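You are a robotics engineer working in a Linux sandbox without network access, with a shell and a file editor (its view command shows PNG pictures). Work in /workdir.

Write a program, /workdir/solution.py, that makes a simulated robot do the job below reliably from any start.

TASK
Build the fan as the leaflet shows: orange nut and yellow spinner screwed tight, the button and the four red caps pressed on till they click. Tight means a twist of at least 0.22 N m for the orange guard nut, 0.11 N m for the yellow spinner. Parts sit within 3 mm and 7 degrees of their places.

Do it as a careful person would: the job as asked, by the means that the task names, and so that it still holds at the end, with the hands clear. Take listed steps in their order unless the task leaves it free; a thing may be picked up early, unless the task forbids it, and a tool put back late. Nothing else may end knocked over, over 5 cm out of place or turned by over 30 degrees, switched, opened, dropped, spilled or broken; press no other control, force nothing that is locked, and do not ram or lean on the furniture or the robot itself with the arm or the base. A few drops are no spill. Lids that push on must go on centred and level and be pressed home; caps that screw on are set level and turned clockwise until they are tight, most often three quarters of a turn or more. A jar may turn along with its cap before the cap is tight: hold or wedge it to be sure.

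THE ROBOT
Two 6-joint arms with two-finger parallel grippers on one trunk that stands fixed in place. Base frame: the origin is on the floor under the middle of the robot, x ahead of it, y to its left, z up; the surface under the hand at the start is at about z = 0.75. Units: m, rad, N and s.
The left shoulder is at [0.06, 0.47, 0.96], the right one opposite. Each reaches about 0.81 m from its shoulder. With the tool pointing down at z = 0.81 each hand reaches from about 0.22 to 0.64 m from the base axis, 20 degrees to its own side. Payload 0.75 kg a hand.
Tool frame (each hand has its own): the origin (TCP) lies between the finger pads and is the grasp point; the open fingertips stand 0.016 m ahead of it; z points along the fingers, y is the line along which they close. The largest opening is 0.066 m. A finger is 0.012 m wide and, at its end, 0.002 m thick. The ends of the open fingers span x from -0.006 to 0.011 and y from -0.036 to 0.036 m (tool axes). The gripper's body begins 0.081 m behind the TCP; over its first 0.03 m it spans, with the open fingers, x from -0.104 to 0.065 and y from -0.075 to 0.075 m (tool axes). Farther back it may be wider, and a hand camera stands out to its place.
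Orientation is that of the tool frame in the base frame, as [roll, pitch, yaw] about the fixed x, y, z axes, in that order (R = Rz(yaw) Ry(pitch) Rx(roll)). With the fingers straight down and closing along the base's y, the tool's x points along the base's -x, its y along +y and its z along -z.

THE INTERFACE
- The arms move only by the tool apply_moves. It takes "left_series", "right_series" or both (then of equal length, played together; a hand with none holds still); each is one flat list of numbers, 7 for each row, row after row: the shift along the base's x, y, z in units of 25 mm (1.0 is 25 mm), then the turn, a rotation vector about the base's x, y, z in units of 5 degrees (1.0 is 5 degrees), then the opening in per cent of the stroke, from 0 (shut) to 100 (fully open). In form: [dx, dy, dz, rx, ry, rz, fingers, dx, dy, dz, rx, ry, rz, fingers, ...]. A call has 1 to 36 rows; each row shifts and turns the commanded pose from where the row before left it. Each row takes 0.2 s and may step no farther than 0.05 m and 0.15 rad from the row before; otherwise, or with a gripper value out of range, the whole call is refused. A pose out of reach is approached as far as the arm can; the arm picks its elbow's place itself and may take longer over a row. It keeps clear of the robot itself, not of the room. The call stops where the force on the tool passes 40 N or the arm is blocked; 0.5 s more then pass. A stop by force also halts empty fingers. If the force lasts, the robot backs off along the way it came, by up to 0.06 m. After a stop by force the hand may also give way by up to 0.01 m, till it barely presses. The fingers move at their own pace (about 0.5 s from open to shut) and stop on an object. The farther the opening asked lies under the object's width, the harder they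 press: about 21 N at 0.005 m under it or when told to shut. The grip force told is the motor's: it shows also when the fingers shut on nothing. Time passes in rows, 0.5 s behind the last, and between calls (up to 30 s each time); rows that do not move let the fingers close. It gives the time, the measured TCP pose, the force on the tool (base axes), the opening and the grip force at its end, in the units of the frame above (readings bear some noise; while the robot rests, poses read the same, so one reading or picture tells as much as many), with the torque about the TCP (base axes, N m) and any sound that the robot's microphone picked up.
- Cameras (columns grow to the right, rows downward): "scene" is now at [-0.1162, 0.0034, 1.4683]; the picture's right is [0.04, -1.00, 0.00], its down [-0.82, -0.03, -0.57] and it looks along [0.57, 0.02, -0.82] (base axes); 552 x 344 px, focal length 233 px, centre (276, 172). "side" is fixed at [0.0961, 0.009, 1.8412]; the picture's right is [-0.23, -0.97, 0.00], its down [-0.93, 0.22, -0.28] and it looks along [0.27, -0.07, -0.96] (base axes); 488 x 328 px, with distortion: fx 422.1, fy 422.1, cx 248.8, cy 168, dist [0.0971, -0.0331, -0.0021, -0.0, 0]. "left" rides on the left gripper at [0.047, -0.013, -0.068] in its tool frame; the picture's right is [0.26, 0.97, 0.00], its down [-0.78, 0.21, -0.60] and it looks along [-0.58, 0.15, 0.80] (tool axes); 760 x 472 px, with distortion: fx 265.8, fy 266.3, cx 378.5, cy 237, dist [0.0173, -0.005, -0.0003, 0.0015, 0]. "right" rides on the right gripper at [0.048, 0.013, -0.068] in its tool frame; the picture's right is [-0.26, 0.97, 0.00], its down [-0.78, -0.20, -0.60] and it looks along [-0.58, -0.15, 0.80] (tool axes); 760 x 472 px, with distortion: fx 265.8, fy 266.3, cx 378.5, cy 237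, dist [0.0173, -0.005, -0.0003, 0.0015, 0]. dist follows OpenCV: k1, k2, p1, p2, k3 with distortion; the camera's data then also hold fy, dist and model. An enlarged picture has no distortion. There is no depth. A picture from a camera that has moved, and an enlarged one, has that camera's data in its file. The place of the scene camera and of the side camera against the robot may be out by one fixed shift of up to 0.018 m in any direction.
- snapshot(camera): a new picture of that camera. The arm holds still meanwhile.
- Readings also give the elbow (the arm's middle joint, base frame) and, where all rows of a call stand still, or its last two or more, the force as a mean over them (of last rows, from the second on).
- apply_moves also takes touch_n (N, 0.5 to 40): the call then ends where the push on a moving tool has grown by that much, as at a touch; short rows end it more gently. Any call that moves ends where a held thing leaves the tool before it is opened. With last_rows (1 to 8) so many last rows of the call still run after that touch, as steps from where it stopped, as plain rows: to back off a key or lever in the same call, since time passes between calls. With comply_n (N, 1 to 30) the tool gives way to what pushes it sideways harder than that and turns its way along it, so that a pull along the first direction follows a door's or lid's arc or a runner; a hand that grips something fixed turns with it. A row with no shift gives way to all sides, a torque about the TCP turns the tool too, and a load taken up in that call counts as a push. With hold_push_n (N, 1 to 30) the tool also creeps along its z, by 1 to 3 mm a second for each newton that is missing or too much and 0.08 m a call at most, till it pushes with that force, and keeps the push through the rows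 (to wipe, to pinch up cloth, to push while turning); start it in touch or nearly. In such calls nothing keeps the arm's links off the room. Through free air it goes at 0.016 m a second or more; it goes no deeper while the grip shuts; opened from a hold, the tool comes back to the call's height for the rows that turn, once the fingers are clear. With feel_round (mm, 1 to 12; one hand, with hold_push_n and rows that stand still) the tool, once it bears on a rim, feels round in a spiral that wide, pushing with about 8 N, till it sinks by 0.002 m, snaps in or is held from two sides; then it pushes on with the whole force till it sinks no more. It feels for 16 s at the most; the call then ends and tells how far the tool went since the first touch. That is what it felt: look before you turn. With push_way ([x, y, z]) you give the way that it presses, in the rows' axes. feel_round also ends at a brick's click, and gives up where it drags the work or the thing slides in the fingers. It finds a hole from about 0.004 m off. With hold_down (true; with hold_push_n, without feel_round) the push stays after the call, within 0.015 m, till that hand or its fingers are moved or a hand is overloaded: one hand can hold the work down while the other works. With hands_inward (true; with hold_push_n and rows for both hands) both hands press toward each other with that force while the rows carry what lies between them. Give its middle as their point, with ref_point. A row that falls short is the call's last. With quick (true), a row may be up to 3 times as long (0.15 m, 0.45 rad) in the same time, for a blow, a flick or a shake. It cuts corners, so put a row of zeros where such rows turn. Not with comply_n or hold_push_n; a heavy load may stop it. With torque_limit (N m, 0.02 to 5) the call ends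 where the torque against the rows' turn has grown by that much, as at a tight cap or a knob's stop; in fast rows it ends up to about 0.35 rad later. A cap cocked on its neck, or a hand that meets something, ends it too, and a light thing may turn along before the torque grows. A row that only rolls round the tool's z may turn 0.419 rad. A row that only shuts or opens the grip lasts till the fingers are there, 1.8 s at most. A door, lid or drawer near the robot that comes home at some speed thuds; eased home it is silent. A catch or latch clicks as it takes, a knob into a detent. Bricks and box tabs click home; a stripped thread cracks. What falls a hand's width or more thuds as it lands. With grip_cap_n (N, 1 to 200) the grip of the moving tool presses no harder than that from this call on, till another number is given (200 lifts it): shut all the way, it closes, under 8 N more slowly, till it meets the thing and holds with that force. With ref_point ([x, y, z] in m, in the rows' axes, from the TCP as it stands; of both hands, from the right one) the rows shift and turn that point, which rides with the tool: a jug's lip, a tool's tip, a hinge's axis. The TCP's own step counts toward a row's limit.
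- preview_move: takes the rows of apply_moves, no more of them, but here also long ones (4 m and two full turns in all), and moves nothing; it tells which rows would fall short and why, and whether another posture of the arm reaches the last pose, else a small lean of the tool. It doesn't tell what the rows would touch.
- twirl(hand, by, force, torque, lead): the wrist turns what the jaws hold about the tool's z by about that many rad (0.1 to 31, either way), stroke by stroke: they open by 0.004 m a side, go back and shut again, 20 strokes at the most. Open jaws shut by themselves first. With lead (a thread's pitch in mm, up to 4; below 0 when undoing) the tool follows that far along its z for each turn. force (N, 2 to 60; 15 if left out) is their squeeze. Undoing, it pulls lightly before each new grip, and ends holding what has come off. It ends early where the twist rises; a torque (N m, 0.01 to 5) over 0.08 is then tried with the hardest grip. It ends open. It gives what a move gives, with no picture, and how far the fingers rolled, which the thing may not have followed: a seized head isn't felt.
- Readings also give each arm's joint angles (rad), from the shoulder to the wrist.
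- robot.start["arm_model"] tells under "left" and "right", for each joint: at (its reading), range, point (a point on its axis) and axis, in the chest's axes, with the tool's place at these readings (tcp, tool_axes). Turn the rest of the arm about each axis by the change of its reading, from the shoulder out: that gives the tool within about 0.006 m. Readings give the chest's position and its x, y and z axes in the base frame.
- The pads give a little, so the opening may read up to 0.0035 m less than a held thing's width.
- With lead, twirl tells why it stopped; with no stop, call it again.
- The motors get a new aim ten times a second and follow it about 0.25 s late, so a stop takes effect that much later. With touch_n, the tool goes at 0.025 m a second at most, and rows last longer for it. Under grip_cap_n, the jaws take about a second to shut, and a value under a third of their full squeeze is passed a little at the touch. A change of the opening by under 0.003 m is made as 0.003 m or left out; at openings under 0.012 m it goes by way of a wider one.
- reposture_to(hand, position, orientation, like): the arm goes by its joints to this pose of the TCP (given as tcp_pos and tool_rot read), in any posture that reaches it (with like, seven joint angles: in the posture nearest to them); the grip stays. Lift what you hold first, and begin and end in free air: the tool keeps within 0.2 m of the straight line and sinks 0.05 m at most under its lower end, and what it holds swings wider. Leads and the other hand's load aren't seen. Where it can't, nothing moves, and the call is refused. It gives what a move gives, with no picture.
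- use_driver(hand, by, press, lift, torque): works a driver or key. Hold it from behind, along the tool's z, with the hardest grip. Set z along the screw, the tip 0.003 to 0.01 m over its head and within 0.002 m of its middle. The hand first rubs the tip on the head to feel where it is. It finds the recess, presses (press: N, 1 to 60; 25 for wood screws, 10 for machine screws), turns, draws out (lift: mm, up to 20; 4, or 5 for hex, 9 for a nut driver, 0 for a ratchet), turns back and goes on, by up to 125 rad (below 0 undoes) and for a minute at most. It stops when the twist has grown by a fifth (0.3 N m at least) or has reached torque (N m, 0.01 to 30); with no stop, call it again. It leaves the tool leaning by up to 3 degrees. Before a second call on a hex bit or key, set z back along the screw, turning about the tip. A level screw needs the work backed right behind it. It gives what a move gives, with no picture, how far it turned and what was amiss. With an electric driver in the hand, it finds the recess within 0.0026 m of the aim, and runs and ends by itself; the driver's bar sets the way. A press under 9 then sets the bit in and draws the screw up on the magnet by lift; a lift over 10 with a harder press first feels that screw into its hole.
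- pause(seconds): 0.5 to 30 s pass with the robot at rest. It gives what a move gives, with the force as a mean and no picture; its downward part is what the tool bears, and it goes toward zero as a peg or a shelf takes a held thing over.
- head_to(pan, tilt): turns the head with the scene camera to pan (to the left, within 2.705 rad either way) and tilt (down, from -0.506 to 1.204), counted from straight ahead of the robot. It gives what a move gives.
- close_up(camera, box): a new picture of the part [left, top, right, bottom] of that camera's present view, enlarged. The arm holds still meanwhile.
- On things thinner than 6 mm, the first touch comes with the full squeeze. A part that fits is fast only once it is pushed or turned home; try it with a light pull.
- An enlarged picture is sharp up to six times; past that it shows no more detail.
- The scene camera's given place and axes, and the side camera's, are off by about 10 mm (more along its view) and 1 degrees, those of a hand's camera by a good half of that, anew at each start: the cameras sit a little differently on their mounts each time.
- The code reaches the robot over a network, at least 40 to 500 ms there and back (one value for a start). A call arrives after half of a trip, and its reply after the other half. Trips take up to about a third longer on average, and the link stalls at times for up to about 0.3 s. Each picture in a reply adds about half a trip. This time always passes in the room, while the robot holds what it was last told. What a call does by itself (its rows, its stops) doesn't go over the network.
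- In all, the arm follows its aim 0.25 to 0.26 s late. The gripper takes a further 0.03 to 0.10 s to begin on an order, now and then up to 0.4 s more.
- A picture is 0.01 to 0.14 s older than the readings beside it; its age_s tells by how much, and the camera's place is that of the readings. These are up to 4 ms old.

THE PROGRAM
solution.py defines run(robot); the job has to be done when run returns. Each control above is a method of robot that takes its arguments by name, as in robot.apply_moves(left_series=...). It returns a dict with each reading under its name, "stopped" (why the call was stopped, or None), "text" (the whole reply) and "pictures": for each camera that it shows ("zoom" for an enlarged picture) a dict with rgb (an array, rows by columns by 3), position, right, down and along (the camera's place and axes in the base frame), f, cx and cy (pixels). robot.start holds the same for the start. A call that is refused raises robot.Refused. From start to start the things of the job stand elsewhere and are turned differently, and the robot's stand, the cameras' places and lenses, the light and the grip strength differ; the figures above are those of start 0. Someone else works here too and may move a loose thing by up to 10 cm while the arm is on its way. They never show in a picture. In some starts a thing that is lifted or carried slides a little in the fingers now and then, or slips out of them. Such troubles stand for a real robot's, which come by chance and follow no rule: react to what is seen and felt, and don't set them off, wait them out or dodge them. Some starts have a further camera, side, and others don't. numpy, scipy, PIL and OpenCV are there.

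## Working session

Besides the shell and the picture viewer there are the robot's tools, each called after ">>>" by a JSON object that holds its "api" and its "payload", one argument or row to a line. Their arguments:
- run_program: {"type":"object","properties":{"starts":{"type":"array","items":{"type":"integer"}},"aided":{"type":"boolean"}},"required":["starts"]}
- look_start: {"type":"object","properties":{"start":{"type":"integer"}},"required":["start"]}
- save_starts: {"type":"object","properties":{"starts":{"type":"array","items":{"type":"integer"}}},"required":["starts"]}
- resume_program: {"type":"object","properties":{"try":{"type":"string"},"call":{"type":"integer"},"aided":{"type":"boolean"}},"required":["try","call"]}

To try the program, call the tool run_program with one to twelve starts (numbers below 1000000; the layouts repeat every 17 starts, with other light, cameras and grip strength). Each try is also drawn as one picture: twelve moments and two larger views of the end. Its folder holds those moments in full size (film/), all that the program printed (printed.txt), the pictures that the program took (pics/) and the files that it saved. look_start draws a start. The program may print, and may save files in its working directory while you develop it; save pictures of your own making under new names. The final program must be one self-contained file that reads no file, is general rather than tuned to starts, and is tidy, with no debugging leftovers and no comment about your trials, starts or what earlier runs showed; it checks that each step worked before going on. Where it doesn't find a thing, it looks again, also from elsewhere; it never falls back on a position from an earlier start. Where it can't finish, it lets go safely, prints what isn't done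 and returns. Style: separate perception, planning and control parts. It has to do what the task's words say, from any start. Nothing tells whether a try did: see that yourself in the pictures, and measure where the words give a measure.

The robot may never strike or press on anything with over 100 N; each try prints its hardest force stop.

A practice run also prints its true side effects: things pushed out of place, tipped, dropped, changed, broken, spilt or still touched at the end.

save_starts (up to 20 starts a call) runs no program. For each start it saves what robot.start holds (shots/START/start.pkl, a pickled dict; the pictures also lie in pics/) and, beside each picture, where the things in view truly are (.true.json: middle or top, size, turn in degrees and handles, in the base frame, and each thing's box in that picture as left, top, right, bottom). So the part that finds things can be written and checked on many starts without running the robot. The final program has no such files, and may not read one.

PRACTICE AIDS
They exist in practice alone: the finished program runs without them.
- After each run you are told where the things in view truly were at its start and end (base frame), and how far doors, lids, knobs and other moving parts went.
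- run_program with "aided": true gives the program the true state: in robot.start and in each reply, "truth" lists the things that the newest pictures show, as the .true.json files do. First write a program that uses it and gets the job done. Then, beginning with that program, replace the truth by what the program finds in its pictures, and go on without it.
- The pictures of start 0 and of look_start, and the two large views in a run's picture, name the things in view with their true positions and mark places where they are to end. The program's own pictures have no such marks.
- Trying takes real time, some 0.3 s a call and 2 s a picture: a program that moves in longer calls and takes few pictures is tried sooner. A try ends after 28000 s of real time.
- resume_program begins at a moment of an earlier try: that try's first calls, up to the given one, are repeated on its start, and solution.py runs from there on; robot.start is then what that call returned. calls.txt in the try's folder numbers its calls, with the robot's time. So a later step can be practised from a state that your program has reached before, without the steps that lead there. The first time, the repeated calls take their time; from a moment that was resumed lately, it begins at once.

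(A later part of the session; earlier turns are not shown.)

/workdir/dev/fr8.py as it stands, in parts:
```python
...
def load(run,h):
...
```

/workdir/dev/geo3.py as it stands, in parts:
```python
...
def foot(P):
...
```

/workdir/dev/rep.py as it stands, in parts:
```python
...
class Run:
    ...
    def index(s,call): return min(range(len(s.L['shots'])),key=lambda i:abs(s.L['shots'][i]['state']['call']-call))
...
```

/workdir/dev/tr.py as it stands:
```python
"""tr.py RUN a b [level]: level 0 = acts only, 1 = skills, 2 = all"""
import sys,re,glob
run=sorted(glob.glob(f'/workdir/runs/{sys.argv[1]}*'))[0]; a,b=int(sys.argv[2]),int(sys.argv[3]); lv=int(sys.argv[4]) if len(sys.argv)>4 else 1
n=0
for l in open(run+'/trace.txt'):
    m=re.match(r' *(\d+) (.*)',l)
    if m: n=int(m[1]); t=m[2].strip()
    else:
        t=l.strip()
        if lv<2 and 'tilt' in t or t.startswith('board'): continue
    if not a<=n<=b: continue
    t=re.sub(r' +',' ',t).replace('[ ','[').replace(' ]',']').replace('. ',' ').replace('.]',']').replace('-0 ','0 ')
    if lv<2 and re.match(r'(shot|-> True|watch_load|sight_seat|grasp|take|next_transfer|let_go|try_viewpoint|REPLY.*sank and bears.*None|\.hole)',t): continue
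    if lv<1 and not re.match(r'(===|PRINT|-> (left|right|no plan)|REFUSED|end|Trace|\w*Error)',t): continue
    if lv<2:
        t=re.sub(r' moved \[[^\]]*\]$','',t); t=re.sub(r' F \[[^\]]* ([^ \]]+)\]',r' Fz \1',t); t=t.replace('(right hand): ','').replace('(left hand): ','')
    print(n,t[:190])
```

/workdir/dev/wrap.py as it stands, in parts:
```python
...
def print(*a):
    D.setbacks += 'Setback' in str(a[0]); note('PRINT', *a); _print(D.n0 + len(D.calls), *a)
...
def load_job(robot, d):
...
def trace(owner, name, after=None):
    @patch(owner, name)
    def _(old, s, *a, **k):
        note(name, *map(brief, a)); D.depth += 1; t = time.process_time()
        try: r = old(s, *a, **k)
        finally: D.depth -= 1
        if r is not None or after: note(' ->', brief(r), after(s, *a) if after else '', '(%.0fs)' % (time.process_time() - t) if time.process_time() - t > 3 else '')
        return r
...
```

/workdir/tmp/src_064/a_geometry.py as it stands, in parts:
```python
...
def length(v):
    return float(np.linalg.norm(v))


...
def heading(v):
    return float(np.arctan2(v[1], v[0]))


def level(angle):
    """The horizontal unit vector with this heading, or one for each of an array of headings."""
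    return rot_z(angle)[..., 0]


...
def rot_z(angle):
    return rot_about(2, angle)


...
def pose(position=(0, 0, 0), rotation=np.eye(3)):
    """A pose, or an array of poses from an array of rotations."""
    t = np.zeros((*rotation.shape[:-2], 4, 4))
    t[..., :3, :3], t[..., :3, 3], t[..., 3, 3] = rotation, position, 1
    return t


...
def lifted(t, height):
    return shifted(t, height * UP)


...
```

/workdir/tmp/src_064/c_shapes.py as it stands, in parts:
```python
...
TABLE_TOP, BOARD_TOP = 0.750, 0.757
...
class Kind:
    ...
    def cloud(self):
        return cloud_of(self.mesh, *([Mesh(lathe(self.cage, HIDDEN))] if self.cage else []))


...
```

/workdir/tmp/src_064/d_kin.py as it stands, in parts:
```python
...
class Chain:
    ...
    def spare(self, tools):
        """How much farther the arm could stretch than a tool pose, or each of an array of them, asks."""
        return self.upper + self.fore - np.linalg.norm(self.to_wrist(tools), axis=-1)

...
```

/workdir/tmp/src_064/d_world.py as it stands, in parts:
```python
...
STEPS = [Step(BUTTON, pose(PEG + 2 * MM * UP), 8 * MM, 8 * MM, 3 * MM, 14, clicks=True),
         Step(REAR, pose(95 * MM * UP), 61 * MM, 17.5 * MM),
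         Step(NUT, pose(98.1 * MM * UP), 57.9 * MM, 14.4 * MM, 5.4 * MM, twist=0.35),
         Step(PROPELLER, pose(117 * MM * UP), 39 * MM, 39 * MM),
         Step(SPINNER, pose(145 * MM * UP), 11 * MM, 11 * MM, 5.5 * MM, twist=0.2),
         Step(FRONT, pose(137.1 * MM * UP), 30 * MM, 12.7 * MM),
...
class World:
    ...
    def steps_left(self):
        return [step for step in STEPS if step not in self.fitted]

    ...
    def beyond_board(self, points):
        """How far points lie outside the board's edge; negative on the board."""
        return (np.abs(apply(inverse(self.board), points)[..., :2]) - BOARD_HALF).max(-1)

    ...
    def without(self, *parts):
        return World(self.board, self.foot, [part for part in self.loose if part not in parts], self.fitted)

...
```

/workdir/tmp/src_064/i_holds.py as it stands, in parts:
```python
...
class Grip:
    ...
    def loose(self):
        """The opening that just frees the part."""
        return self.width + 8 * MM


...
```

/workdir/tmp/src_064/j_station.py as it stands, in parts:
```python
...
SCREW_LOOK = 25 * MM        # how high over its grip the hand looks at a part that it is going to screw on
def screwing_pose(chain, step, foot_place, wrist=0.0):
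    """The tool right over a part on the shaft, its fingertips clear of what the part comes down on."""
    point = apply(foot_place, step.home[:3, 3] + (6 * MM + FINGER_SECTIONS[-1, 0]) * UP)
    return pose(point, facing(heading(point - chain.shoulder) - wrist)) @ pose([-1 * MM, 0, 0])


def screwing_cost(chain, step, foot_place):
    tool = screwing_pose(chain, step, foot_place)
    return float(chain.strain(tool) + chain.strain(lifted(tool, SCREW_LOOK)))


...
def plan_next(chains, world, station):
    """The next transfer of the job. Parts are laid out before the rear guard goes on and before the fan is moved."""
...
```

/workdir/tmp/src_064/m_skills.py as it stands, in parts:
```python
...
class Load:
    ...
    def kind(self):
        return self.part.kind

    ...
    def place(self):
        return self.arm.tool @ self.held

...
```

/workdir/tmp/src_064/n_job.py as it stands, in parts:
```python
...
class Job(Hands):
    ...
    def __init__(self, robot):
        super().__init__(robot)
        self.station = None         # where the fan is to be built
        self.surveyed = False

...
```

```bash
cd /workdir && cat > tmp/q.py <<'E'
exec(open('/workdir/dev/rep.py').read())
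np.set_printoptions(precision=1,suppress=True,linewidth=200)
import glob
for name in sorted(glob.glob('/workdir/runs/06[35]_*'))+sorted(glob.glob('/workdir/runs/060_*')):
    r=Run(name.split('/')[-1]); out=[]
    for d in r.L['states']:
        if d['pending'] in (2,4):
            j=load_job(Rb,d); step=STEPS[d['pending']]
            o=[]
            for s,c in j.chains.items():
                t=screwing_pose(c,step,j.world.foot.place); t0=screwing_pose(c,step,j.station)
                o.append((round(float(c.spare(lifted(t,SCREW_LOOK)))*1e3),round(float(c.spare(t))*1e3),round(screwing_cost(c,step,j.world.foot.place),1)))
            b=max(o)
            if (step.kind.name,b) not in out: out.append((step.kind.name,b))
    print(name[-11:],out[:4])
E
python tmp/q.py
```

```text
063_start24 [('nut', (60, 66, 0.0)), ('nut', (61, 67, 0.0)), ('spinner', (47, 55, 0.0)), ('spinner', (49, 57, 0.0))]
063_start25 [('nut', (30, 35, 0.1)), ('nut', (29, 35, 0.1)), ('spinner', (18, 25, 0.7)), ('spinner', (21, 29, 0.5))]
063_start26 [('nut', (110, 116, 0.0)), ('nut', (110, 117, 0.0)), ('spinner', (100, 108, 0.0)), ('spinner', (104, 113, 0.0))]
063_start27 [('nut', (33, 38, 0.1)), ('nut', (34, 40, 0.0)), ('spinner', (23, 31, 0.3)), ('spinner', (25, 33, 0.3))]
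063_start28 [('nut', (82, 89, 0.0)), ('nut', (83, 90, 0.0)), ('spinner', (70, 79, 0.0)), ('spinner', (70, 78, 0.0))]
063_start29 [('nut', (118, 125, 0.0)), ('nut', (116, 123, 0.0)), ('spinner', (92, 101, 0.0)), ('spinner', (98, 107, 0.0))]
063_start30 []
063_start31 [('nut', (96, 102, 0.0)), ('nut', (99, 105, 0.0)), ('spinner', (81, 89, 0.0)), ('spinner', (80, 88, 0.0))]
063_start32 [('nut', (57, 63, 0.0)), ('nut', (58, 64, 0.0)), ('spinner', (47, 54, 0.0)), ('spinner', (45, 53, 0.0))]
063_start33 [('nut', (66, 72, 0.0)), ('nut', (72, 78, 0.0)), ('spinner', (48, 56, 0.0)), ('spinner', (60, 68, 0.0))]
063_start34 [('nut', (73, 80, 0.0)), ('nut', (74, 80, 0.0)), ('spinner', (60, 68, 0.0)), ('spinner', (61, 69, 0.0))]
063_start35 [('nut', (62, 68, 0.0)), ('nut', (59, 65, 0.0)), ('spinner', (49, 57, 0.0)), ('spinner', (48, 56, 0.0))]
065_start30 [('nut', (55, 61, 0.0)), ('nut', (54, 60, 0.0)), ('spinner', (37, 45, 0.0)), ('spinner', (33, 41, 0.0))]
065_start36 [('nut', (19, 25, 0.6)), ('nut', (20, 25, 0.6)), ('spinner', (5, 12, inf)), ('spinner', (7, 15, inf))]
065_start37 [('nut', (50, 56, 0.0)), ('nut', (54, 60, 0.0)), ('spinner', (34, 42, 0.0)), ('spinner', (38, 46, 0.0))]
065_start38 [('nut', (76, 82, 0.0)), ('nut', (81, 87, 0.0)), ('spinner', (65, 73, 0.0))]
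065_start39 [('nut', (46, 52, 0.0)), ('nut', (54, 60, 0.0)), ('spinner', (34, 42, 0.0)), ('spinner', (37, 44, 0.0))]
065_start40 [('nut', (92, 98, 0.0)), ('nut', (98, 104, 0.0)), ('spinner', (75, 83, 0.0)), ('spinner', (74, 82, 0.0))]
065_start41 [('nut', (59, 65, 0.0)), ('spinner', (46, 54, 0.0)), ('spinner', (50, 58, 0.0))]
065_start42 [('nut', (20, 25, 0.6)), ('nut', (26, 32, 0.2)), ('spinner', (0, 8, inf)), ('spinner', (6, 13, inf))]
065_start43 [('nut', (106, 113, 0.0)), ('nut', (113, 119, 0.0)), ('spinner', (86, 94, 0.0)), ('spinner', (87, 96, 0.0))]
065_start44 []
065_start45 [('nut', (97, 103, 0.0)), ('nut', (97, 104, 0.0)), ('spinner', (81, 89, 0.0))]
065_start46 [('nut', (99, 105, 0.0)), ('nut', (98, 105, 0.0)), ('spinner', (86, 95, 0.0))]
060_start12 [('nut', (116, 122, 0.0)), ('nut', (133, 140, 0.0)), ('spinner', (110, 119, 0.0)), ('spinner', (105, 114, 0.0))]
060_start13 [('nut', (53, 59, 0.0)), ('nut', (50, 55, 0.0)), ('spinner', (43, 50, 0.0)), ('spinner', (40, 48, 0.0))]
060_start14 [('nut', (100, 106, 0.0)), ('nut', (101, 107, 0.0)), ('spinner', (82, 91, 0.0)), ('spinner', (81, 89, 0.0))]
060_start15 [('nut', (60, 66, 0.0)), ('nut', (69, 75, 0.0)), ('spinner', (47, 55, 0.0)), ('spinner', (45, 53, 0.0))]
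060_start16 [('nut', (63, 69, 0.0)), ('nut', (75, 81, 0.0)), ('spinner', (48, 56, 0.0)), ('spinner', (53, 61, 0.0))]
060_start17 [('nut', (84, 90, 0.0)), ('nut', (89, 95, 0.0)), ('spinner', (74, 82, 0.0)), ('spinner', (75, 84, 0.0))]
060_start18 [('nut', (36, 42, 0.0)), ('nut', (36, 41, 0.0)), ('nut', (83, 89, 0.0)), ('nut', (100, 106, 0.0))]
060_start19 [('nut', (33, 39, 0.1)), ('nut', (40, 46, 0.0)), ('spinner', (20, 27, 0.5)), ('spinner', (28, 35, 0.2))]
060_start20 [('nut', (42, 48, 0.0)), ('spinner', (36, 44, 0.0)), ('spinner', (30, 38, 0.1))]
060_start21 [('nut', (68, 74, 0.0)), ('nut', (69, 75, 0.0)), ('spinner', (57, 65, 0.0)), ('spinner', (56, 64, 0.0))]
060_start22 [('nut', (36, 42, 0.0)), ('nut', (42, 48, 0.0)), ('spinner', (19, 26, 0.6)), ('spinner', (21, 28, 0.5))]
060_start23 [('nut', (93, 100, 0.0)), ('nut', (93, 99, 0.0)), ('spinner', (81, 90, 0.0)), ('spinner', (89, 97, 0.0))]
```

```bash
cd /workdir && grep -n "drag\|plan_station\|-> \[" runs/065_start42/trace.txt | cut -c1-200 | head -20; grep "rear guard" runs/065_start42/trace.txt | cut -c1-110 | awk 'NR%3==0' | sed -n 8,40p; grep "drag\|plan_station" -A1 runs/065_start36/trace.txt | cut -c1-200
```

```text
153:  63   plan_station 
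154:  63    -> [468.  -85.5 757. ]  (42s)
285: 209 drag left foot [593.9   9.1 757.2] tilt 0.6 yaw 179.9 err [ 8.8 -2.6  0.2] tilt 0 tilt 38 cost 3.5 to [468.  -85.5 757. ]
298: 236 drag right foot [581.3   0.8 755.8] tilt 0.5 yaw 178.4 err [ 8.6 -3.  -1.4] tilt 0 tilt 38 cost 2.9 to [468.  -85.5 757. ]
421: 382    -> [475.7 -85.  876.9]  
430: 405    -> [473.3 -84.2 876.9]  
437: 425    -> [469.5 -87.  876.8]  
444: 438    -> [468.9 -86.7 876.9]  
461: 479 drag right nut [465.4 -84.9 854.5] tilt 1.3 yaw 117.6 err [ 8.4 -1.7 -0.4] tilt 0 tilt 8 cost 0.0 to [477.2 -85.7 852. ]
 290       . 0.77/186 rear guard [477.2 -83.5 951.9] tilt 0.4 yaw -39.6 err [ 9.1 -3.4 -3.7] tilt 1 yaw -41.0 
 291   insert rear guard [0. 0. 0.]
 301         . 0.81/185 rear guard [474.9 -84.2 874.1] tilt 1.4 yaw -42.4 err [ 9.2 -2.8 -3.5] tilt 1 yaw -41.
 331 height_on_seat rear guard
 332   . 0.79/251 rear guard [477.5 -85.8 849.3] tilt 0.5 yaw 141.5 err [ 9.4 -3.  -3.3] tilt 0 yaw -39.0 move
 359     . 0.94/456 rear guard [476.  -84.3 851.7] tilt 0.3 yaw 141.0 err [ 8.1 -1.3 -0.9] tilt 0 yaw -39.0 mo
 375     . 0.91/495 rear guard [476.7 -84.6 851.8] tilt 0.2 yaw 140.9 err [ 8.7 -1.6 -0.8] tilt 0 yaw -39.0 mo
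 413     . 0.89/535 rear guard [470.5 -86.7 851.7] tilt 0.1 yaw 127.0 err [ 8.5 -1.7 -0.9] tilt 0 yaw -53.0 mo
 433     . 0.95/538 rear guard [469.9 -86.3 851.8] tilt 0.2 yaw 126.9 err [ 8.8 -1.3 -0.8] tilt 0 yaw -53.0 mo
 482     . 0.95/550 rear guard [465.8 -84.7 851.4] tilt 0.2 yaw 119.3 err [ 8.7 -0.6 -1.2] tilt 0 yaw -60.0 mo
 527     . 0.94/76 rear guard [480.9 -85.9 849.8] tilt 0.3 yaw 141.6 err [ 8.9 -3.  -2.8] tilt 0 yaw -39.0 mov
 555   . 0.73/343 rear guard [479.6 -84.1 851.9] tilt 0.3 yaw 141.5 err [ 7.7 -1.1 -0.7] tilt 0 yaw -39.0 move
 579   . 0.98/491 rear guard [479.7 -84.2 851.6] tilt 0.1 yaw 141.9 err [ 7.7 -1.1 -1. ] tilt 0 yaw -38.0 move
      rear guard [479.5 -85.4 851.6] tilt 0.3 yaw 142.1 err [ 7.4 -2.5 -1. ] tilt 0 yaw -38.0
 602   . 0.83/656 rear guard [479.3 -85.3 851.8] tilt 0.3 yaw 142.1 err [ 7.2 -2.5 -0.8] tilt 0 yaw -38.0 move
 608     . 0.92/370 rear guard [482.3 -87.4 850.2] tilt 0.4 yaw 141.8 err [10.1 -4.5 -2.4] tilt 0 yaw -38.0 mo
 618   . 0.96/536 rear guard [479.8 -84.6 851.6] tilt 0.2 yaw 141.8 err [ 7.9 -1.5 -1. ] tilt 0 yaw -38.0 move
      rear guard [479.5 -85.4 851.6] tilt 0.3 yaw 142.1 err [ 7.4 -2.5 -1. ] tilt 0 yaw -38.0
 641   . 0.85/659 rear guard [479.5 -85.4 851.6] tilt 0.3 yaw 142.1 err [ 7.4 -2.5 -1. ] tilt 0 yaw -38.0 move
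 647     . 0.91/362 rear guard [482.6 -86.9 862.2] tilt 1.2 yaw 142.9 err [10.4 -4.4  9.6] tilt 0 yaw -38.0 mo
 660   . 0.96/531 rear guard [479.7 -84.5 851.6] tilt 0.2 yaw 141.8 err [ 7.7 -1.4 -1. ] tilt 0 yaw -38.0 move
      rear guard [479.3 -85.4 851.7] tilt 0.3 yaw 142.1 err [ 7.3 -2.5 -0.9] tilt 0 yaw -38.0
  66   plan_station 
  66    -> [406.2 -22.6 757. ]  (97s)
--
 234 drag left foot [530.3 160.7 758. ] tilt 0.4 yaw -179.8 err [-4.5 -0.3  1.2] tilt 0 tilt 15 cost 0.3 to [406.2 -22.6 757. ]
 234   grasp left foot [530.3 160.7 758. ] tilt 0.4 yaw -179.8 err [-4.5 -0.3  1.2] tilt 0 tilt 15 cost 0.3 to [406.2 -22.6 757. ]
--
 270 drag right foot [395.9 -30.4 757. ] tilt 1.1 yaw -167.5 err [-3.1 -1.   0.4] tilt 1 tilt 8 cost 0.1 to [406.2 -22.6 757. ]
 270   grasp right foot [395.9 -30.4 757. ] tilt 1.1 yaw -167.5 err [-3.1 -1.   0.4] tilt 1 tilt 8 cost 0.1 to [406.2 -22.6 757. ]
--
 473 drag right nut [408.3 -19.4 854. ] tilt 1.7 yaw 179.2 err [-4.8 -0.2 -0.9] tilt 1 tilt 8 cost 0.0 to [409.8 -21.3 854.8]
 473   grasp right nut [408.3 -19.4 854. ] tilt 1.7 yaw 179.2 err [-4.8 -0.2 -0.9] tilt 1 tilt 8 cost 0.0 to [409.8 -21.3 854.8]
```

```bash
cd /workdir && python dev/tr.py 065_start46 1095 1135 1 | cut -c1-190 | head -40; python dev/tr.py 065_start44 305 324 1 | cut -c1-190 | head -30
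```

```text
1096  0.51/197 group [366.8 86.8 850.3] tilt 2.2 yaw 159.0
1096  0.54/205 group [366.6 87.5 850.8] tilt 3.2 yaw 159.1
1096  1.00/284 cap [408 -4.3 901.7] tilt 2.1 yaw -65.5 err [2.3 7.8 2.7] tilt 1
1096 -> 0.0104
1096 === act 42 cpu 164 wall 1760
1096 -> left cap [307.4 -159.5 758.9] tilt 0.3 yaw 159.5 err [6.5 4.6 1.9] tilt 0 tilt 28 cost 2.2 step 8
1100 .s 0.85/222 cap [304.4 -161 760.9] tilt 0.3 yaw 0.0 err [3.4 3 3.9] tilt 0
1100  0.86/225 cap [303.9 -160.4 761.7] tilt 0.5 yaw 160.2 err [3 3.7 4.7] tilt 0
1107 creep left -0.1 miss [0.5 -0.2 0.3] turn [0 0 0.1] Fz 3
1109 shut 14.6
1113  1.00/306 cap [305.7 -160.4 811.1] tilt 0.9 yaw 158.0 err [3.5 4.6 3.1] tilt 2
1113 -> held [11.1 0 24.1] [-27.1 -0.6 -50.5] o 14.6
1113 bring_home cap
1117  0.98/211 cap [450.7 130.2 934.6] tilt 9.0 yaw 81.3 err [-0.1 7.4 0.5] tilt 9
1117 -> held [10.9 -1.1 25.7] [-23.6 4.4 -52] o 14.8
1117 ->
1117  0.40/102 group [368.5 86 852.6] tilt 0.4 yaw 159.1
1117  0.39/98 group [368.7 85.4 855.1] tilt 0.8 yaw 159.2
1117  0.04/10 group [410.8 118 853.2] tilt 0.3 yaw -170.3
1117 PRINT Setback: the fan is not where it was.
1117 recover
1120 === act 43 cpu 166 wall 1787
1120 put_back
1120 set_down [566 107.1 757] [2.1 -2.1 25.2]
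1123  1.00/320 cap [560.3 109.6 788.6] tilt 5.7 yaw 151.2 err [-1 10.1 -0.4] tilt 5
1123 -> held [11.5 -1.2 24.8] [-24.6 4.6 -51.5] o 14.8
1130 creep left -2.9 miss [0.5 -0.7 2.9] turn [-0.5 0.1 0.2] Fz 3.7
1131 push 2 {} moved [1 -0.6 0.1 -0.1 -0.2 0] Fz 4.4 []
305 creep left -0.1 miss [1.1 0.1 0.1] turn [0.6 0.3 -0.1] Fz 9.3
311 === act 8 cpu 155 wall 930
311 height_on_seat rear guard
312  0.43/88 foot [411.2 -38 756.7] tilt 0.5 yaw 158.3 err [-0.4 -0.6 -0.4] tilt 1
312  0.86/291 rear guard [410.1 -37.6 852] tilt 0.7 yaw 157.0 err [-0.1 1.6 0.4] tilt 1 yaw 157.0
312 -> 0.0003
312 === act 9 cpu 155 wall 931
312 -> right nut [597.1 -82.2 754.8] tilt 0.0 yaw -60.6 err [-0.9 2.8 -2.1] tilt 0 tilt -22 cost 5.9 step 2
316 .s 0.32/179 nut [586.6 -80.3 755.8] tilt 0.1 yaw 0.0 err [8.6 1.7 -2.1] tilt 0
316  0.32/182 nut [586.6 -80.3 755.3] tilt 0.1 yaw -62.0 err [8.6 1.7 -2.7] tilt 0
316 PRINT Setback: the nut is not where it was.
316 recover
316 === act 10 cpu 157 wall 939
316 survey
321  0.95/663 propeller [369.3 341.9 756.9] tilt 0.1 yaw 86.3 err [-3.7 1.9 -0.1] tilt 0
321  0.47/281 front guard [606.9 -220 757] tilt 3.8 yaw 17.5 err [-0.6 2.1 -0.1] tilt 4 yaw -73.0
321  1.00/40 cap [409.5 -280.9 757.4] tilt 0.2 yaw 0.0 err [-0.5 1.1 0.4] tilt 0
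321  1.00/40 cap [365 -183.2 757.3] tilt 0.1 yaw -0.0 err [-1 0.8 0.3] tilt 0
321  0.97/38 cap [417 -180.7 757.3] tilt 0.4 yaw -0.0 err [-1 1.2 0.3] tilt 0
321  1.00/39 cap [455.4 -244.8 757.4] tilt 0.3 yaw -15.4 err [-0.6 1.2 0.4] tilt 0
321  0.86/51 spinner [394.1 -225 756.8] tilt 0.5 yaw -45.1 err [0.2 1 -0.7] tilt 0
321  0.87/828 rear guard [408.7 -37.9 852] tilt 0.9 yaw 157.0 err [-1.7 1.2 0.4] tilt 1 yaw 157.0
321  0.16/74 foot [344.1 -23.5 757.4] tilt 0.3 yaw 162.4 err [-67.5 12.6 0.5] tilt 1
321 .s 0.59/78 nut [542.9 -72.9 756.9] tilt 0.5 yaw -0.0 err [-0.1 2.1 -0.1] tilt 0
321 ->
321 height_on_seat rear guard
323  0.81/112 foot [411.4 -38.9 756.7] tilt 1.2 yaw 158.3 err [-1.5 -1 -0.9] tilt 1
323  0.89/277 rear guard [409.5 -38.3 851.3] tilt 0.9 yaw 157.0 err [-0.9 0.9 -0.3] tilt 1 yaw 157.0
323 -> -0.0004
323 === act 11 cpu 159 wall 949
```

```bash
cd /workdir && cat dev/nudges.py | head -30; python dev/nudges.py 059 060 063 065 2>&1 | tail -40 | cut -c1-200
```

```text
exec(open('/workdir/dev/rep.py').read())
np.set_printoptions(precision=1,suppress=True,linewidth=200)
rows=[]
for name in sys.argv[1:]:
    r=Run(name); j=load_job(Rb,r.L['states'][0]); C=r.L['calls']; last=None
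    for i,(n,k,rep) in enumerate(C):
        if 'left_tcp_pos' not in rep: continue
        if n=='apply_moves' and len(k)==1:
            side=next(s for s in ('left','right') if s+'_series' in k); R=np.array(k[side+'_series']).reshape(-1,7)
            st=R[:,:6].sum(0)*ROW_UNITS
            if len(R)==1 and length(st[:3])>.8*MM and length(st[:3])<8*MM:
                a=j.arms[side]; j.link.readings=last; t0=a.tool; q0=a.angles; j.link.readings=rep; t1=a.tool; q1=a.angles
                d=difference(t1,t0); ask=a.chain.solve(nudged(t0,st))-q0
                rows.append((name[-6:],i+1,st*[1e3,1e3,1e3,57.3,57.3,57.3],d*[1e3,1e3,1e3,57.3,57.3,57.3],ask*1e3,(q1-q0)*1e3,np.array(a.reading('ft_force'))))
        last=rep
T=np.array([length(x[2][3:5]) for x in rows]); E=np.array([length((x[3]-x[2])[:2]) for x in rows]); Z=np.array([(x[3]-x[2])[2] for x in rows])
for lo,hi in ((0,.01),(.01,.4),(.4,.7),(.7,1.2),(1.2,9)):
    m=(T>=lo)&(T<hi); print(lo,hi,m.sum(),'lat',np.percentile(E[m],[50,80,95,99]),'z',np.percentile(Z[m],[1,5,50,95]))
pickle.dump(rows,open('/workdir/tmp/nudges.pkl','wb'))
for x in rows:
    if x[0]=='start6' and 524<x[1]<550: print(*x)
0 0.01 959 lat [0.8 1.2 1.9 3.1] z [-6.8 -3.1 -0.2  1.8]
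0.01 0.4 57 lat [1.3 2.1 2.9 3.6] z [-5.7 -4.5 -0.1  2.7]
0.4 0.7 16 lat [1.5 3.  4.6 4.7] z [-7.5 -5.5 -0.3  3.5]
0.7 1.2 11 lat [2.4 3.5 4.7 5.4] z [-7.4 -7.4 -3.3  3.5]
1.2 9 2 lat [1.9 2.4 2.7 2.7] z [-3.8 -3.7 -3.1 -2.5]
```

```bash
cd /workdir && cat > dev/moved.py <<'E'
"""moved.py PREFIX... : loose things that jumped while no hand was near"""
import sys,glob,pickle,numpy as np
np.set_printoptions(precision=0,suppress=True,linewidth=200)
for name in sorted(sum((glob.glob(f'/workdir/runs/{p}_*') for p in sys.argv[1:]),[])):
    try: L=pickle.load(open(name+'/log.pkl','rb'))
    except Exception: continue
    lines=open(name+'/trace.txt').read().split('\n')
    for l in lines:
        if 'PRINT Setback' in l and ('not where it was' in l or 'shut to' in l):
            c=int(l.split()[0]); kind=l.split('the ')[1].split(' is')[0] if 'where' in l else l.split('on the ')[1][:-1]
            key={'cap':'red guard cap','fan':'fan foot'}.get(kind,kind)
            tr=[(L['n0']+i+1,[np.array(t['centre']) for t in r['truth'] if key in t['name']]) for i,(n,k,r) in enumerate(L['calls']) if r.get('truth') and k.get('camera')=='scene' and n=='snapshot']
            a=[t for i,t in tr if i<c][-1:]; b=[t for i,t in tr if i>c][:1]
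            acts=[x for x in lines if '->' in x and ' cost ' in x and int(x.split()[0])<c]
            w=np.array([float(v) for v in acts[-1].split('[')[1].split(']')[0].split()])
            seen=[(L['n0']+i+1,np.array(t['centre'])*1e3) for i,(n,k,r) in enumerate(L['calls']) if r.get('truth') for t in r['truth'] if key in t['name'] and L['n0']+i+1<c]
            old=[p for i,p in seen]
            new=[p*1e3 for p in (b[0] if b else [])]
            if kind=='cap': 
                early=[p for i,p in seen if i<int(acts[-1].split()[0])]
                new=[p for p in new if p[2]<800 and min([np.linalg.norm((p-q)[:2]) for q in early]+[99])>6]
            print(name[-11:],c,l.split('Setback: ')[1][:45],'was',w[:2],'now',[p for p in new],[round(float(np.linalg.norm((p-w)[:2]))) for p in new],'| fitted',len([s for s in L['states'] if s['call']<=c][-1]['world']['fitted']))
E
python dev/moved.py 054 055 056 057 058 059 060 063 065 | cut -c1-220
```

```text
/054_start0 716 the fan is not where it was. was [ 478. -373.] now [array([367., -50., 835.])] [341] | fitted 5
/054_start0 776 the fan is not where it was. was [ 479. -372.] now [array([367., -50., 835.])] [341] | fitted 6
/055_start0 850 the fan is not where it was. was [ 318. -368.] now [] [] | fitted 8Traceback (most recent call last):
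  File "/workdir/dev/moved.py", line 15, in <module>
    w=np.array([float(v) for v in acts[-1].split('[')[1].split(']')[0].split()])
                                  ~~~~^^^^
IndexError: list index out of range
```

```bash
cd /workdir && sed -i "s/            w=np.array(\[float(v) for v in acts/            if not acts: continue\n            w=np.array([float(v) for v in acts/" dev/moved.py && python dev/moved.py 054 058 059 060 063 065 | cut -c1-200
```

```text
/054_start0 716 the fan is not where it was. was [ 478. -373.] now [array([367., -50., 835.])] [341] | fitted 5
/054_start0 776 the fan is not where it was. was [ 479. -372.] now [array([367., -50., 835.])] [341] | fitted 6
/058_start1 677 the cap is not where it was. was [373. 524.] now [array([412., 439., 766.])] [94] | fitted 6
/058_start3 110 the fingers shut to 0 mm on the spinner. was [373. -58.] now [array([ 396., -116.,  768.])] [62] | fitted 1
/058_start4 474 the spinner is not where it was. was [510. 310.] now [array([356., 118., 887.])] [246] | fitted 4
/058_start4 482 the spinner is not where it was. was [510. 310.] now [array([356., 118., 887.])] [246] | fitted 4
/058_start4 490 the spinner is not where it was. was [510. 310.] now [] [] | fitted 4
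/058_start5 256 the rear guard is not where it was. was [608. 355.] now [array([548., 372., 785.])] [62] | fitted 1
/058_start6 717 the cap is not where it was. was [ 306. -478.] now [array([ 381., -173.,  765.])] [314] | fitted 7
/058_start6 750 the cap is not where it was. was [ 306. -478.] now [] [] | fitted 7
060_start14 675 the cap is not where it was. was [ 331. -264.] now [array([ 382., -246.,  766.])] [54] | fitted 9
060_start16 192 the nut is not where it was. was [ 604. -139.] now [array([ 368., -345.,  764.])] [313] | fitted 1
060_start17 152 the cap is not where it was. was [ 289. -146.] now [] [] | fitted 1
060_start18 396 the fan is not where it was. was [496. -94.] now [array([417.,  95., 835.])] [205] | fitted 3
060_start19 855 the fingers shut to 31 mm on the spinner. was [407. -32.] now [array([409., -32., 913.])] [2] | fitted 5
060_start21 178 the fingers shut to 32 mm on the foot. was [512.  86.] now [array([536.,  87., 835.])] [24] | fitted 0
063_start32 66 the button is not where it was. was [ 300. -253.] now [array([ 364., -224.,  766.])] [70] | fitted 0
063_start33 753 the cap is not where it was. was [ 385. -427.] now [array([ 439., -458.,  759.])] [63] | fitted 7
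063_start34 403 the propeller is not where it was. was [369. 169.] now [array([361., 237., 771.])] [68] | fitted 3
065_start36 508 the fingers shut to 0 mm on the propeller. was [415. 316.] now [array([454., 394., 771.])] [88] | fitted 3
065_start38 891 the fingers shut to 0 mm on the cap. was [508. 230.] now [array([497., 169., 766.])] [62] | fitted 6
065_start39 152 the spinner is not where it was. was [ 575. -121.] now [array([499., -68., 768.])] [92] | fitted 1
065_start43 716 the cap is not where it was. was [ 377. -400.] now [array([ 461., -382.,  766.])] [86] | fitted 7
065_start44 316 the nut is not where it was. was [597. -82.] now [array([543., -75., 764.])] [55] | fitted 2
065_start46 109 the cap is not where it was. was [340.  96.] now [array([383., 165., 766.])] [81] | fitted 1
065_start46 1117 the fan is not where it was. was [ 307. -160.] now [array([342.,  90., 835.])] [252] | fitted 8
```

```bash
cd /workdir && cat > dev/shove.py <<'E'
"""shove.py SEED N PREFIX... : how often a moved part leaves no plan"""
exec(open('/workdir/dev/rep.py').read())
import glob,time
np.set_printoptions(precision=0,suppress=True,linewidth=200)
rng=np.random.default_rng(int(sys.argv[1])); cases=[]; tally={}
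for name in sorted(sum((glob.glob(f'/workdir/runs/{p}_*') for p in sys.argv[3:]),[])):
    r=Run(name.split('/')[-1])
    cases+=[(name[-11:],d) for d in r.L['states'] if d['pending'] is None and not d['load'] and d['surveyed'] and d['station'] is not None and 2<=len(d['world']['fitted'])<10]
bad=[]
for _ in range(int(sys.argv[2])):
    name,d=cases[rng.integers(len(cases))]; j=load_job(Rb,d); w=j.world; step=w.steps_left[0]
    parts=[p for p in w.loose if p.kind is step.kind]
    if not parts: continue
    part=parts[rng.integers(len(parts))]; others=cKDTree(w.without(part).cloud()[:,:2])
    for k in range(50):
        p=part.place[:3,3]+level(rng.uniform(0,6.3))*rng.uniform(.05,.1)
        if w.beyond_board(p)<-part.kind.radius*.5 and others.query(p[:2])[0]>part.kind.radius+.005: break
    else: continue
    part.place=pose(np.r_[p[:2],BOARD_TOP],rot_z(heading(part.place[:3,0])))
    w.loose=[q for q in w.loose if q is part or q.kind is not part.kind]
    plan=plan_next(j.chains,w,w.foot.place); t=tally.setdefault(step.kind.name,[0,0]); t[0]+=1
    if not plan.part:
        t[1]+=1; bad.append((name,d,w.loose.index(part),part.place)); print(name,d['call'],step.kind.name,p[:2]*1e3,'fan',w.foot.place[:2,3]*1e3,'dist %.0f'%(length((p-w.foot.place[:3,3])[:2])*1e3),flush=True)
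print(tally)
pickle.dump([(n,d,p) for n,d,i,p in bad],open(f'/workdir/tmp/shove{sys.argv[1]}.pkl','wb'))
E
(timeout 560 python dev/shove.py 1 250 060 063 > tmp/sh1.txt 2>&1 & timeout 560 python dev/shove.py 2 250 059 065 > tmp/sh2.txt 2>&1; wait); cat tmp/sh1.txt tmp/sh2.txt
```

```text
060_start20 823 cap [ 422. -146.] fan [401. -44.] dist 104
060_start18 1264 cap [373. -23.] fan [441.  61.] dist 108
060_start18 1345 cap [404. -69.] fan [440.  61.] dist 134
060_start18 1308 cap [395. -40.] fan [442.  61.] dist 111
060_start18 1308 cap [379. -38.] fan [442.  61.] dist 118
063_start27 284 nut [569. -20.] fan [410. -37.] dist 160
{'nut': [22, 1], 'cap': [110, 5], 'front guard': [37, 0], 'propeller': [40, 0], 'spinner': [16, 0]}
065_start44 344 nut [610. -29.] fan [411. -39.] dist 199
065_start44 312 nut [548. -24.] fan [411. -38.] dist 138
065_start39 331 nut [ 656. -121.] fan [ 461. -105.] dist 195
065_start44 358 nut [624. -20.] fan [411. -39.] dist 214
065_start44 344 nut [558.  -3.] fan [411. -39.] dist 151
{'nut': [36, 5], 'cap': [80, 0], 'propeller': [36, 0], 'front guard': [46, 0], 'spinner': [35, 0]}
```

```bash
cd /workdir && grep -E " cost |plan_station|^ *[0-9]+ +-> \[" runs/065_start44/trace.txt | grep -v "take\|grasp\|drag " | cut -c1-200; for s in 38 46; do echo; grep -E " cost |plan_station|PRINT" runs/065_start$s/trace.txt | grep -v "take\|grasp\|drag " | sed 's/err.*tilt \([0-9-]*\) cost/\1 cost/' | cut -c1-150; done
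```

```text
  63   plan_station 
  63    -> [408.  -35.9 757. ]  (115s)
  63  -> left button [340.2  68.3 757.3] tilt 0.1 yaw -0.0 err [-2.8  1.3 -0.2] tilt 0 tilt -8 cost 0.1 step 0  (115s)
 101  -> right cap [441.4 -87.3 757.2] tilt 0.1 yaw 0.0 err [-1.6  1.6  0.2] tilt 0 tilt 0 cost 0.3 to [ 455. -245.  757.]  
 133  -> right spinner [344.7 -87.7 750.4] tilt 0.0 yaw -0.0 err [ 2.6  0.3 -7.1] tilt 0 tilt 8 cost 1.1 to [ 395. -225.  757.]  (3s)
 164  -> right nut [593.9 -43.5 756.6] tilt 0.8 yaw 0.0 err [-1.   2.5 -0.4] tilt 0 tilt -33 cost 6.2 to [595. -85. 757.]  (3s)
 196  -> right nut [599.3 -81.  755.6] tilt 0.2 yaw -30.1 err [ 0.3  3.  -1.3] tilt 0 tilt -22 cost 6.1 to [595. -85. 757.]  (3s)
 230  -> left foot [533.3 113.  757.5] tilt 0.1 yaw -179.3 err [-2.   1.9  0.5] tilt 0 tilt 22 cost 0.6 to [408.  -35.9 757. ]  (3s)
 266  -> left rear guard [546.1 413.3 756.6] tilt 0.1 yaw 0.4 err [-3.8  3.3 -1. ] tilt 0 yaw -90.0 tilt 8 cost 0.1 step 1  
 312  -> right nut [597.1 -82.2 754.8] tilt 0.0 yaw -60.6 err [-0.9  2.8 -2.1] tilt 0 tilt -22 cost 5.9 step 2  
 323   plan_station 
 323    -> [410.9 -39.  756.3]  (94s)
 330   plan_station 
 330    -> [411.1 -38.8 755.9]  (93s)
 337   plan_station 
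 337    -> [411.2 -39.  756. ]  (94s)
 344   plan_station 
 344    -> [410.9 -38.8 756.1]  (134s)
 351   plan_station 
 351    -> [411.  -39.2 755.8]  (97s)
 358   plan_station 
 358    -> [411.2 -39.2 756. ]  (96s)
 365   plan_station 
 365    -> [411.1 -39.  756.2]  (101s)

  69   plan_station 
  69  -> right cap [ 311.5 -290.8  759.3] tilt 92.0 yaw 169.0 -58 cost 9.2 to [ 330.  -210.   759.7]  (136s)
  99  -> left cap [363.9 161.3 757.1] tilt 0.0 yaw -0.0 0 cost 0.2 to [510. 230. 757.]  
 132  -> left spinner [311.4  36.4 757.2] tilt 0.0 yaw -0.0 0 cost 0.4 to [530. 310. 757.]  
 166  -> left foot [512.8  88.9 756.1] tilt 1.0 yaw 6.0 15 cost 0.3 to [377.5  64.7 757. ]  
 195  -> right button [287.5 -79.4 750.3] tilt 0.1 yaw -0.0 22 cost 0.7 step 0  
 202  -> right button [291.6 -78.1 755.2] tilt 29.4 yaw -0.1 -22 cost 0.8 step 0  
 238  -> left rear guard [498.  504.5 759.1] tilt 0.1 yaw 5.8 0 cost 0.0 step 1  
 280  -> right nut [550.1 -25.9 756.7] tilt 0.6 yaw 0.0 22 cost 1.8 step 2  
 298 PRINT Setback: the nut cannot be brought to its seat as it lies in the hand.
 327  -> right nut [549.5 -49.  756.4] tilt 0.2 yaw -1.4 22 cost 0.8 step 2  
 345 PRINT Setback: the nut cannot be brought to its seat as it lies in the hand.
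 376  -> right nut [550.4 -48.6 755.9] tilt 0.0 yaw -0.8 22 cost 0.8 step 2  
 545  -> left nut [377.4  77.2 853.1] tilt 0.5 yaw -54.8 0 cost 0.0 to [376.6  66.3 852.9]  
 570  -> left propeller [374.9 268.9 757.9] tilt 0.1 yaw -1.7 0 cost 0.0 step 3  
 604  -> left spinner [530.3 310.8 756.3] tilt 0.2 yaw 44.6 0 cost 0.0 step 4  
 755  -> left spinner [366.7  73.5 899.6] tilt 0.8 yaw -54.0 0 cost 0.0 to [373.5  66.2 899.5]  
 778  -> left spinner [355.9  63.4 900.2] tilt 1.9 yaw -37.2 0 cost 0.0 to [373.5  66.2 899.5]  
 800  -> left spinner [358.8  66.6 899.6] tilt 2.0 yaw -37.4 0 cost 0.0 to [373.5  66.2 899.5]  
 823  -> left spinner [357.7  68.  900. ] tilt 2.1 yaw -31.2 0 cost 0.0 to [373.5  66.2 899.5]  
 846  -> right front guard [ 517.  -206.4  757.6] tilt 0.3 yaw 54.1 28 cost 1.7 step 5  
 878  -> left cap [507.5 230.4 758.5] tilt 0.5 yaw 16.2 8 cost 0.1 step 6  
 891 PRINT Setback: the fingers shut to 0 mm on the cap.
 909  -> left cap [501.7 173.1 757.2] tilt 0.1 yaw -0.0 -8 cost 0.5 step 6  
 948  -> left cap [ 330.6 -142.8  757.1] tilt 0.1 yaw 0.0 28 cost 1.7 step 7  
1007  -> right cap [ 357.3 -320.8  750.4] tilt 0.1 yaw -0.0 -8 cost 0.3 step 8  
1102  -> right cap [ 331.2 -209.9  758.1] tilt 0.4 yaw -166.0 0 cost 0.1 step 9  
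1144 PRINT The fan is built.

  66   plan_station 
  66  -> left button [299.8 -15.  757.2] tilt 0.1 yaw 0.0 -8 cost 0.2 step 0  (83s)
 106  -> left cap [339.8  95.9 757.2] tilt 0.1 yaw -0.0 0 cost 0.3 to [502.9 291.  757. ]  
 109 PRINT Setback: the cap is not where it was.
 114  -> left cap [381.6 170.8 757.3] tilt 0.1 yaw 0.0 0 cost 0.2 to [502.9 291.  757. ]  
 145  -> left spinner [359.4   7.  757.3] tilt 0.0 yaw -0.0 8 cost 0.5 to [562.2 332.1 757. ]  (3s)
 176  -> left nut [545.9  -0.4 756.7] tilt 0.6 yaw -0.0 28 cost 2.6 to [338.7 528.2 757. ]  
 211  -> left foot [565.9 172.8 756.3] tilt 0.1 yaw -179.2 15 cost 0.3 to [373.8  93.3 757. ]  
 245  -> left rear guard [493.  468.5 756.3] tilt 0.1 yaw 1.2 0 cost 0.0 step 1  
 288  -> left nut [339.2 529.  755. ] tilt 0.3 yaw -45.6 -8 cost 0.1 step 2  
 411  -> left nut [378.6 103.9 855.5] tilt 1.4 yaw 153.0 0 cost 0.0 to [369.1  91.4 855.2]  
 434  -> left propeller [365.7 320.7 756.8] tilt 0.1 yaw 89.2 -8 cost 0.1 step 3  
 470  -> left spinner [562.9 330.9 756.3] tilt 0.4 yaw 44.0 0 cost 0.0 step 4  
 585  -> left spinner [359.1  92.3 902.6] tilt 2.2 yaw 155.0 0 cost 0.0 to [362.7  90.6 903. ]  
 606  -> left spinner [376.5  93.8 903.1] tilt 1.7 yaw 162.5 0 cost 0.0 to [362.7  90.6 903. ]  
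 629  -> left spinner [377.   89.9 903. ] tilt 1.7 yaw 160.8 0 cost 0.0 to [362.7  90.6 903. ]  
 650  -> left spinner [375.3  83.8 903.1] tilt 1.7 yaw 158.9 0 cost 0.0 to [362.7  90.6 903. ]  
 673  -> left spinner [375.   77.2 903.1] tilt 1.7 yaw 157.6 0 cost 0.0 to [362.7  90.6 903. ]  
 698  -> left spinner [366.1  68.6 903.4] tilt 1.8 yaw 158.8 0 cost 0.0 to [362.7  90.6 903. ]  
 720  -> left spinner [379.9  81.6 903.2] tilt 1.6 yaw 169.4 0 cost 0.0 to [362.7  90.6 903. ]  
 741  -> left spinner [379.7  78.1 903.1] tilt 1.7 yaw 169.1 0 cost 0.0 to [362.7  90.6 903. ]  
 759 PRINT Setback: the left arm stopped: stopped in row 1 (left hand): the held thing left the tool; the commanded pose is now the measured one.
 768  -> left spinner [383.5  79.2 902.5] tilt 1.9 yaw 170.9 0 cost 0.0 to [362.7  90.6 903. ]  
 791  -> left spinner [384.9  78.3 903.1] tilt 1.7 yaw 168.4 0 cost 0.0 to [362.7  90.6 903. ]  
 813  -> left spinner [387.2  78.5 903.3] tilt 1.7 yaw 167.7 0 cost 0.0 to [362.7  90.6 903. ]  
 836  -> left spinner [391.4  78.2 903. ] tilt 1.7 yaw 167.2 0 cost 0.0 to [362.7  90.6 903. ]  
 860  -> left spinner [396.1  76.2 903.6] tilt 1.7 yaw 165.3 0 cost 0.0 to [362.7  90.6 903. ]  
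 883  -> left spinner [392.2  76.2 903.3] tilt 1.6 yaw 164.1 0 cost 0.0 to [362.7  90.6 903. ]  
 906  -> left spinner [384.   71.9 903.4] tilt 1.6 yaw 160.8 0 cost 0.0 to [362.7  90.6 903. ]  
 928  -> left spinner [375.3  69.2 903.3] tilt 1.7 yaw 155.0 0 cost 0.0 to [362.7  90.6 903. ]  
 949  -> left spinner [376.1  78.7 903.3] tilt 1.6 yaw 160.8 0 cost 0.0 to [362.7  90.6 903. ]  
 974  -> right front guard [ 552.4 -213.8  756.6] tilt 3.8 yaw 32.9 28 cost 2.1 step 5  
1007  -> left cap [502.4 292.5 757.4] tilt 0.3 yaw -15.4 0 cost 0.1 step 6  
1050  -> right cap [ 328.2 -224.1  757.2] tilt 0.1 yaw 0.0 -15 cost 0.4 step 7  
1096  -> left cap [ 307.4 -159.5  758.9] tilt 0.3 yaw 159.5 28 cost 2.2 step 8  
1117 PRINT Setback: the fan is not where it was.
1144  -> left cap [566.1 107.1 757.3] tilt 0.0 yaw 0.0 22 cost 1.2 step 8  
1178  -> left cap [372.7 -97.9 757.2] tilt 0.1 yaw -0.0 28 cost 3.6 step 9  
1220 PRINT The fan is built.
```

```bash
cd /workdir && python dev/tr.py 065_start38 280 395 1 | grep -v "^.... *0\.[0-9][0-9]/" | cut -c1-170 | head -48
```

```text
280 -> -0.0008
280 === act 11 cpu 164 wall 928
280 -> right nut [550.1 -25.9 756.7] tilt 0.6 yaw 0.0 err [7.2 4.1 -0.3] tilt 0 tilt 22 cost 1.8 step 2
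284 .s 0.97/533 nut [549.4 -26.6 755.5] tilt 0.2 yaw -0.0 err [6.5 3.4 -1.5] tilt 0
293 creep left -2.3 miss [-0.2 -0.3 2.3] turn [-0.4 0.4 0.2] Fz 1.7
294 shut 46.8
298 -> held [7.8 -0.4 21.1] [-27.3 -0.6 -50.3] o 46.8
298 bring_home nut
298 PRINT Setback: the nut cannot be brought to its seat as it lies in the hand.
298 recover
301 === act 12 cpu 165 wall 944
301 put_back
301 set_down [550 -50 757] [-0.9 -0.9 22.9]
304 -> held [7.4 -0.6 21.8] [-27.2 -0.5 -50.4] o 46.8
313 creep left 0.6 miss [0.3 -0.3 -0.6] turn [-0.8 0.4 0.2] Fz 3.1
314 push 2 {} moved [1 0.4 -7.2 0.2 -0.3 0] Fz 6.1 []
320 .s 0.96/518 nut [549.5 -49 756.4] tilt 0.2 yaw -0.0 err [6.5 4 -0.6] tilt 0
320 === act 13 cpu 166 wall 961
320 survey
325  1.00/40 cap [357.2 -320.7 750.4] tilt 0.3 yaw -0.0 err [7.1 2.2 0.4] tilt 0
325  1.00/69 cap [330.7 -142.7 757.1] tilt 0.3 yaw -0.1 err [6.6 2.2 0.1] tilt 0
325  1.00/40 cap [332 -210.8 758.8] tilt 0.3 yaw -166.0 err [6 2.2 1.8] tilt 0
325  1.00/66 cap [506.8 230.9 758] tilt 0.4 yaw 16.3 err [4.8 3.8 1] tilt 0
325 ->
325 height_on_seat rear guard
327 -> -0.0003
327 === act 14 cpu 167 wall 970
327 -> right nut [549.5 -49 756.4] tilt 0.2 yaw -1.4 err [6.5 4 -0.6] tilt 0 tilt 22 cost 0.8 step 2
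331 .s 0.98/541 nut [549.6 -49.5 755.4] tilt 0.2 yaw -0.0 err [6.6 3.5 -1.5] tilt 0
340 creep left -2.1 miss [0.1 -0.3 2.2] turn [-0.5 -0.1 0.3] Fz 0.7
341 shut 47.2
345 -> held [7.5 -0.4 21.4] [-27.1 -0.1 -50.5] o 47.2
345 bring_home nut
345 PRINT Setback: the nut cannot be brought to its seat as it lies in the hand.
345 recover
348 === act 15 cpu 168 wall 988
348 put_back
348 set_down [550 -50 757] [-0.9 -0.9 22.9]
351 -> held [7.5 -0.6 21.4] [-27.2 0.1 -50.4] o 47.2
362 creep left -3.3 miss [0.2 0.9 3.3] turn [0.2 0 0.2] Fz 3.5
363 push 2 {} moved [1.1 1.9 -3.1 0.2 -0.2 0.3] Fz 5.6 []
369 .s 0.98/527 nut [550.4 -48.6 755.9] tilt 0.0 yaw 0.0 err [6.4 4.4 -1.1] tilt 0
369 === act 16 cpu 169 wall 1005
369 survey
374  1.00/40 cap [357.2 -320.7 750.4] tilt 0.4 yaw -0.0 err [7.1 2.2 0.4] tilt 0
374  1.00/69 cap [330.7 -142.7 757.1] tilt 0.5 yaw 0.0 err [6.7 2.3 0.1] tilt 0
374  1.00/40 cap [332 -210.8 758.8] tilt 0.2 yaw -166.0 err [6 2.2 1.8] tilt 0
374  1.00/66 cap [506.8 230.9 758] tilt 0.3 yaw 16.2 err [4.8 3.8 1] tilt 0
```

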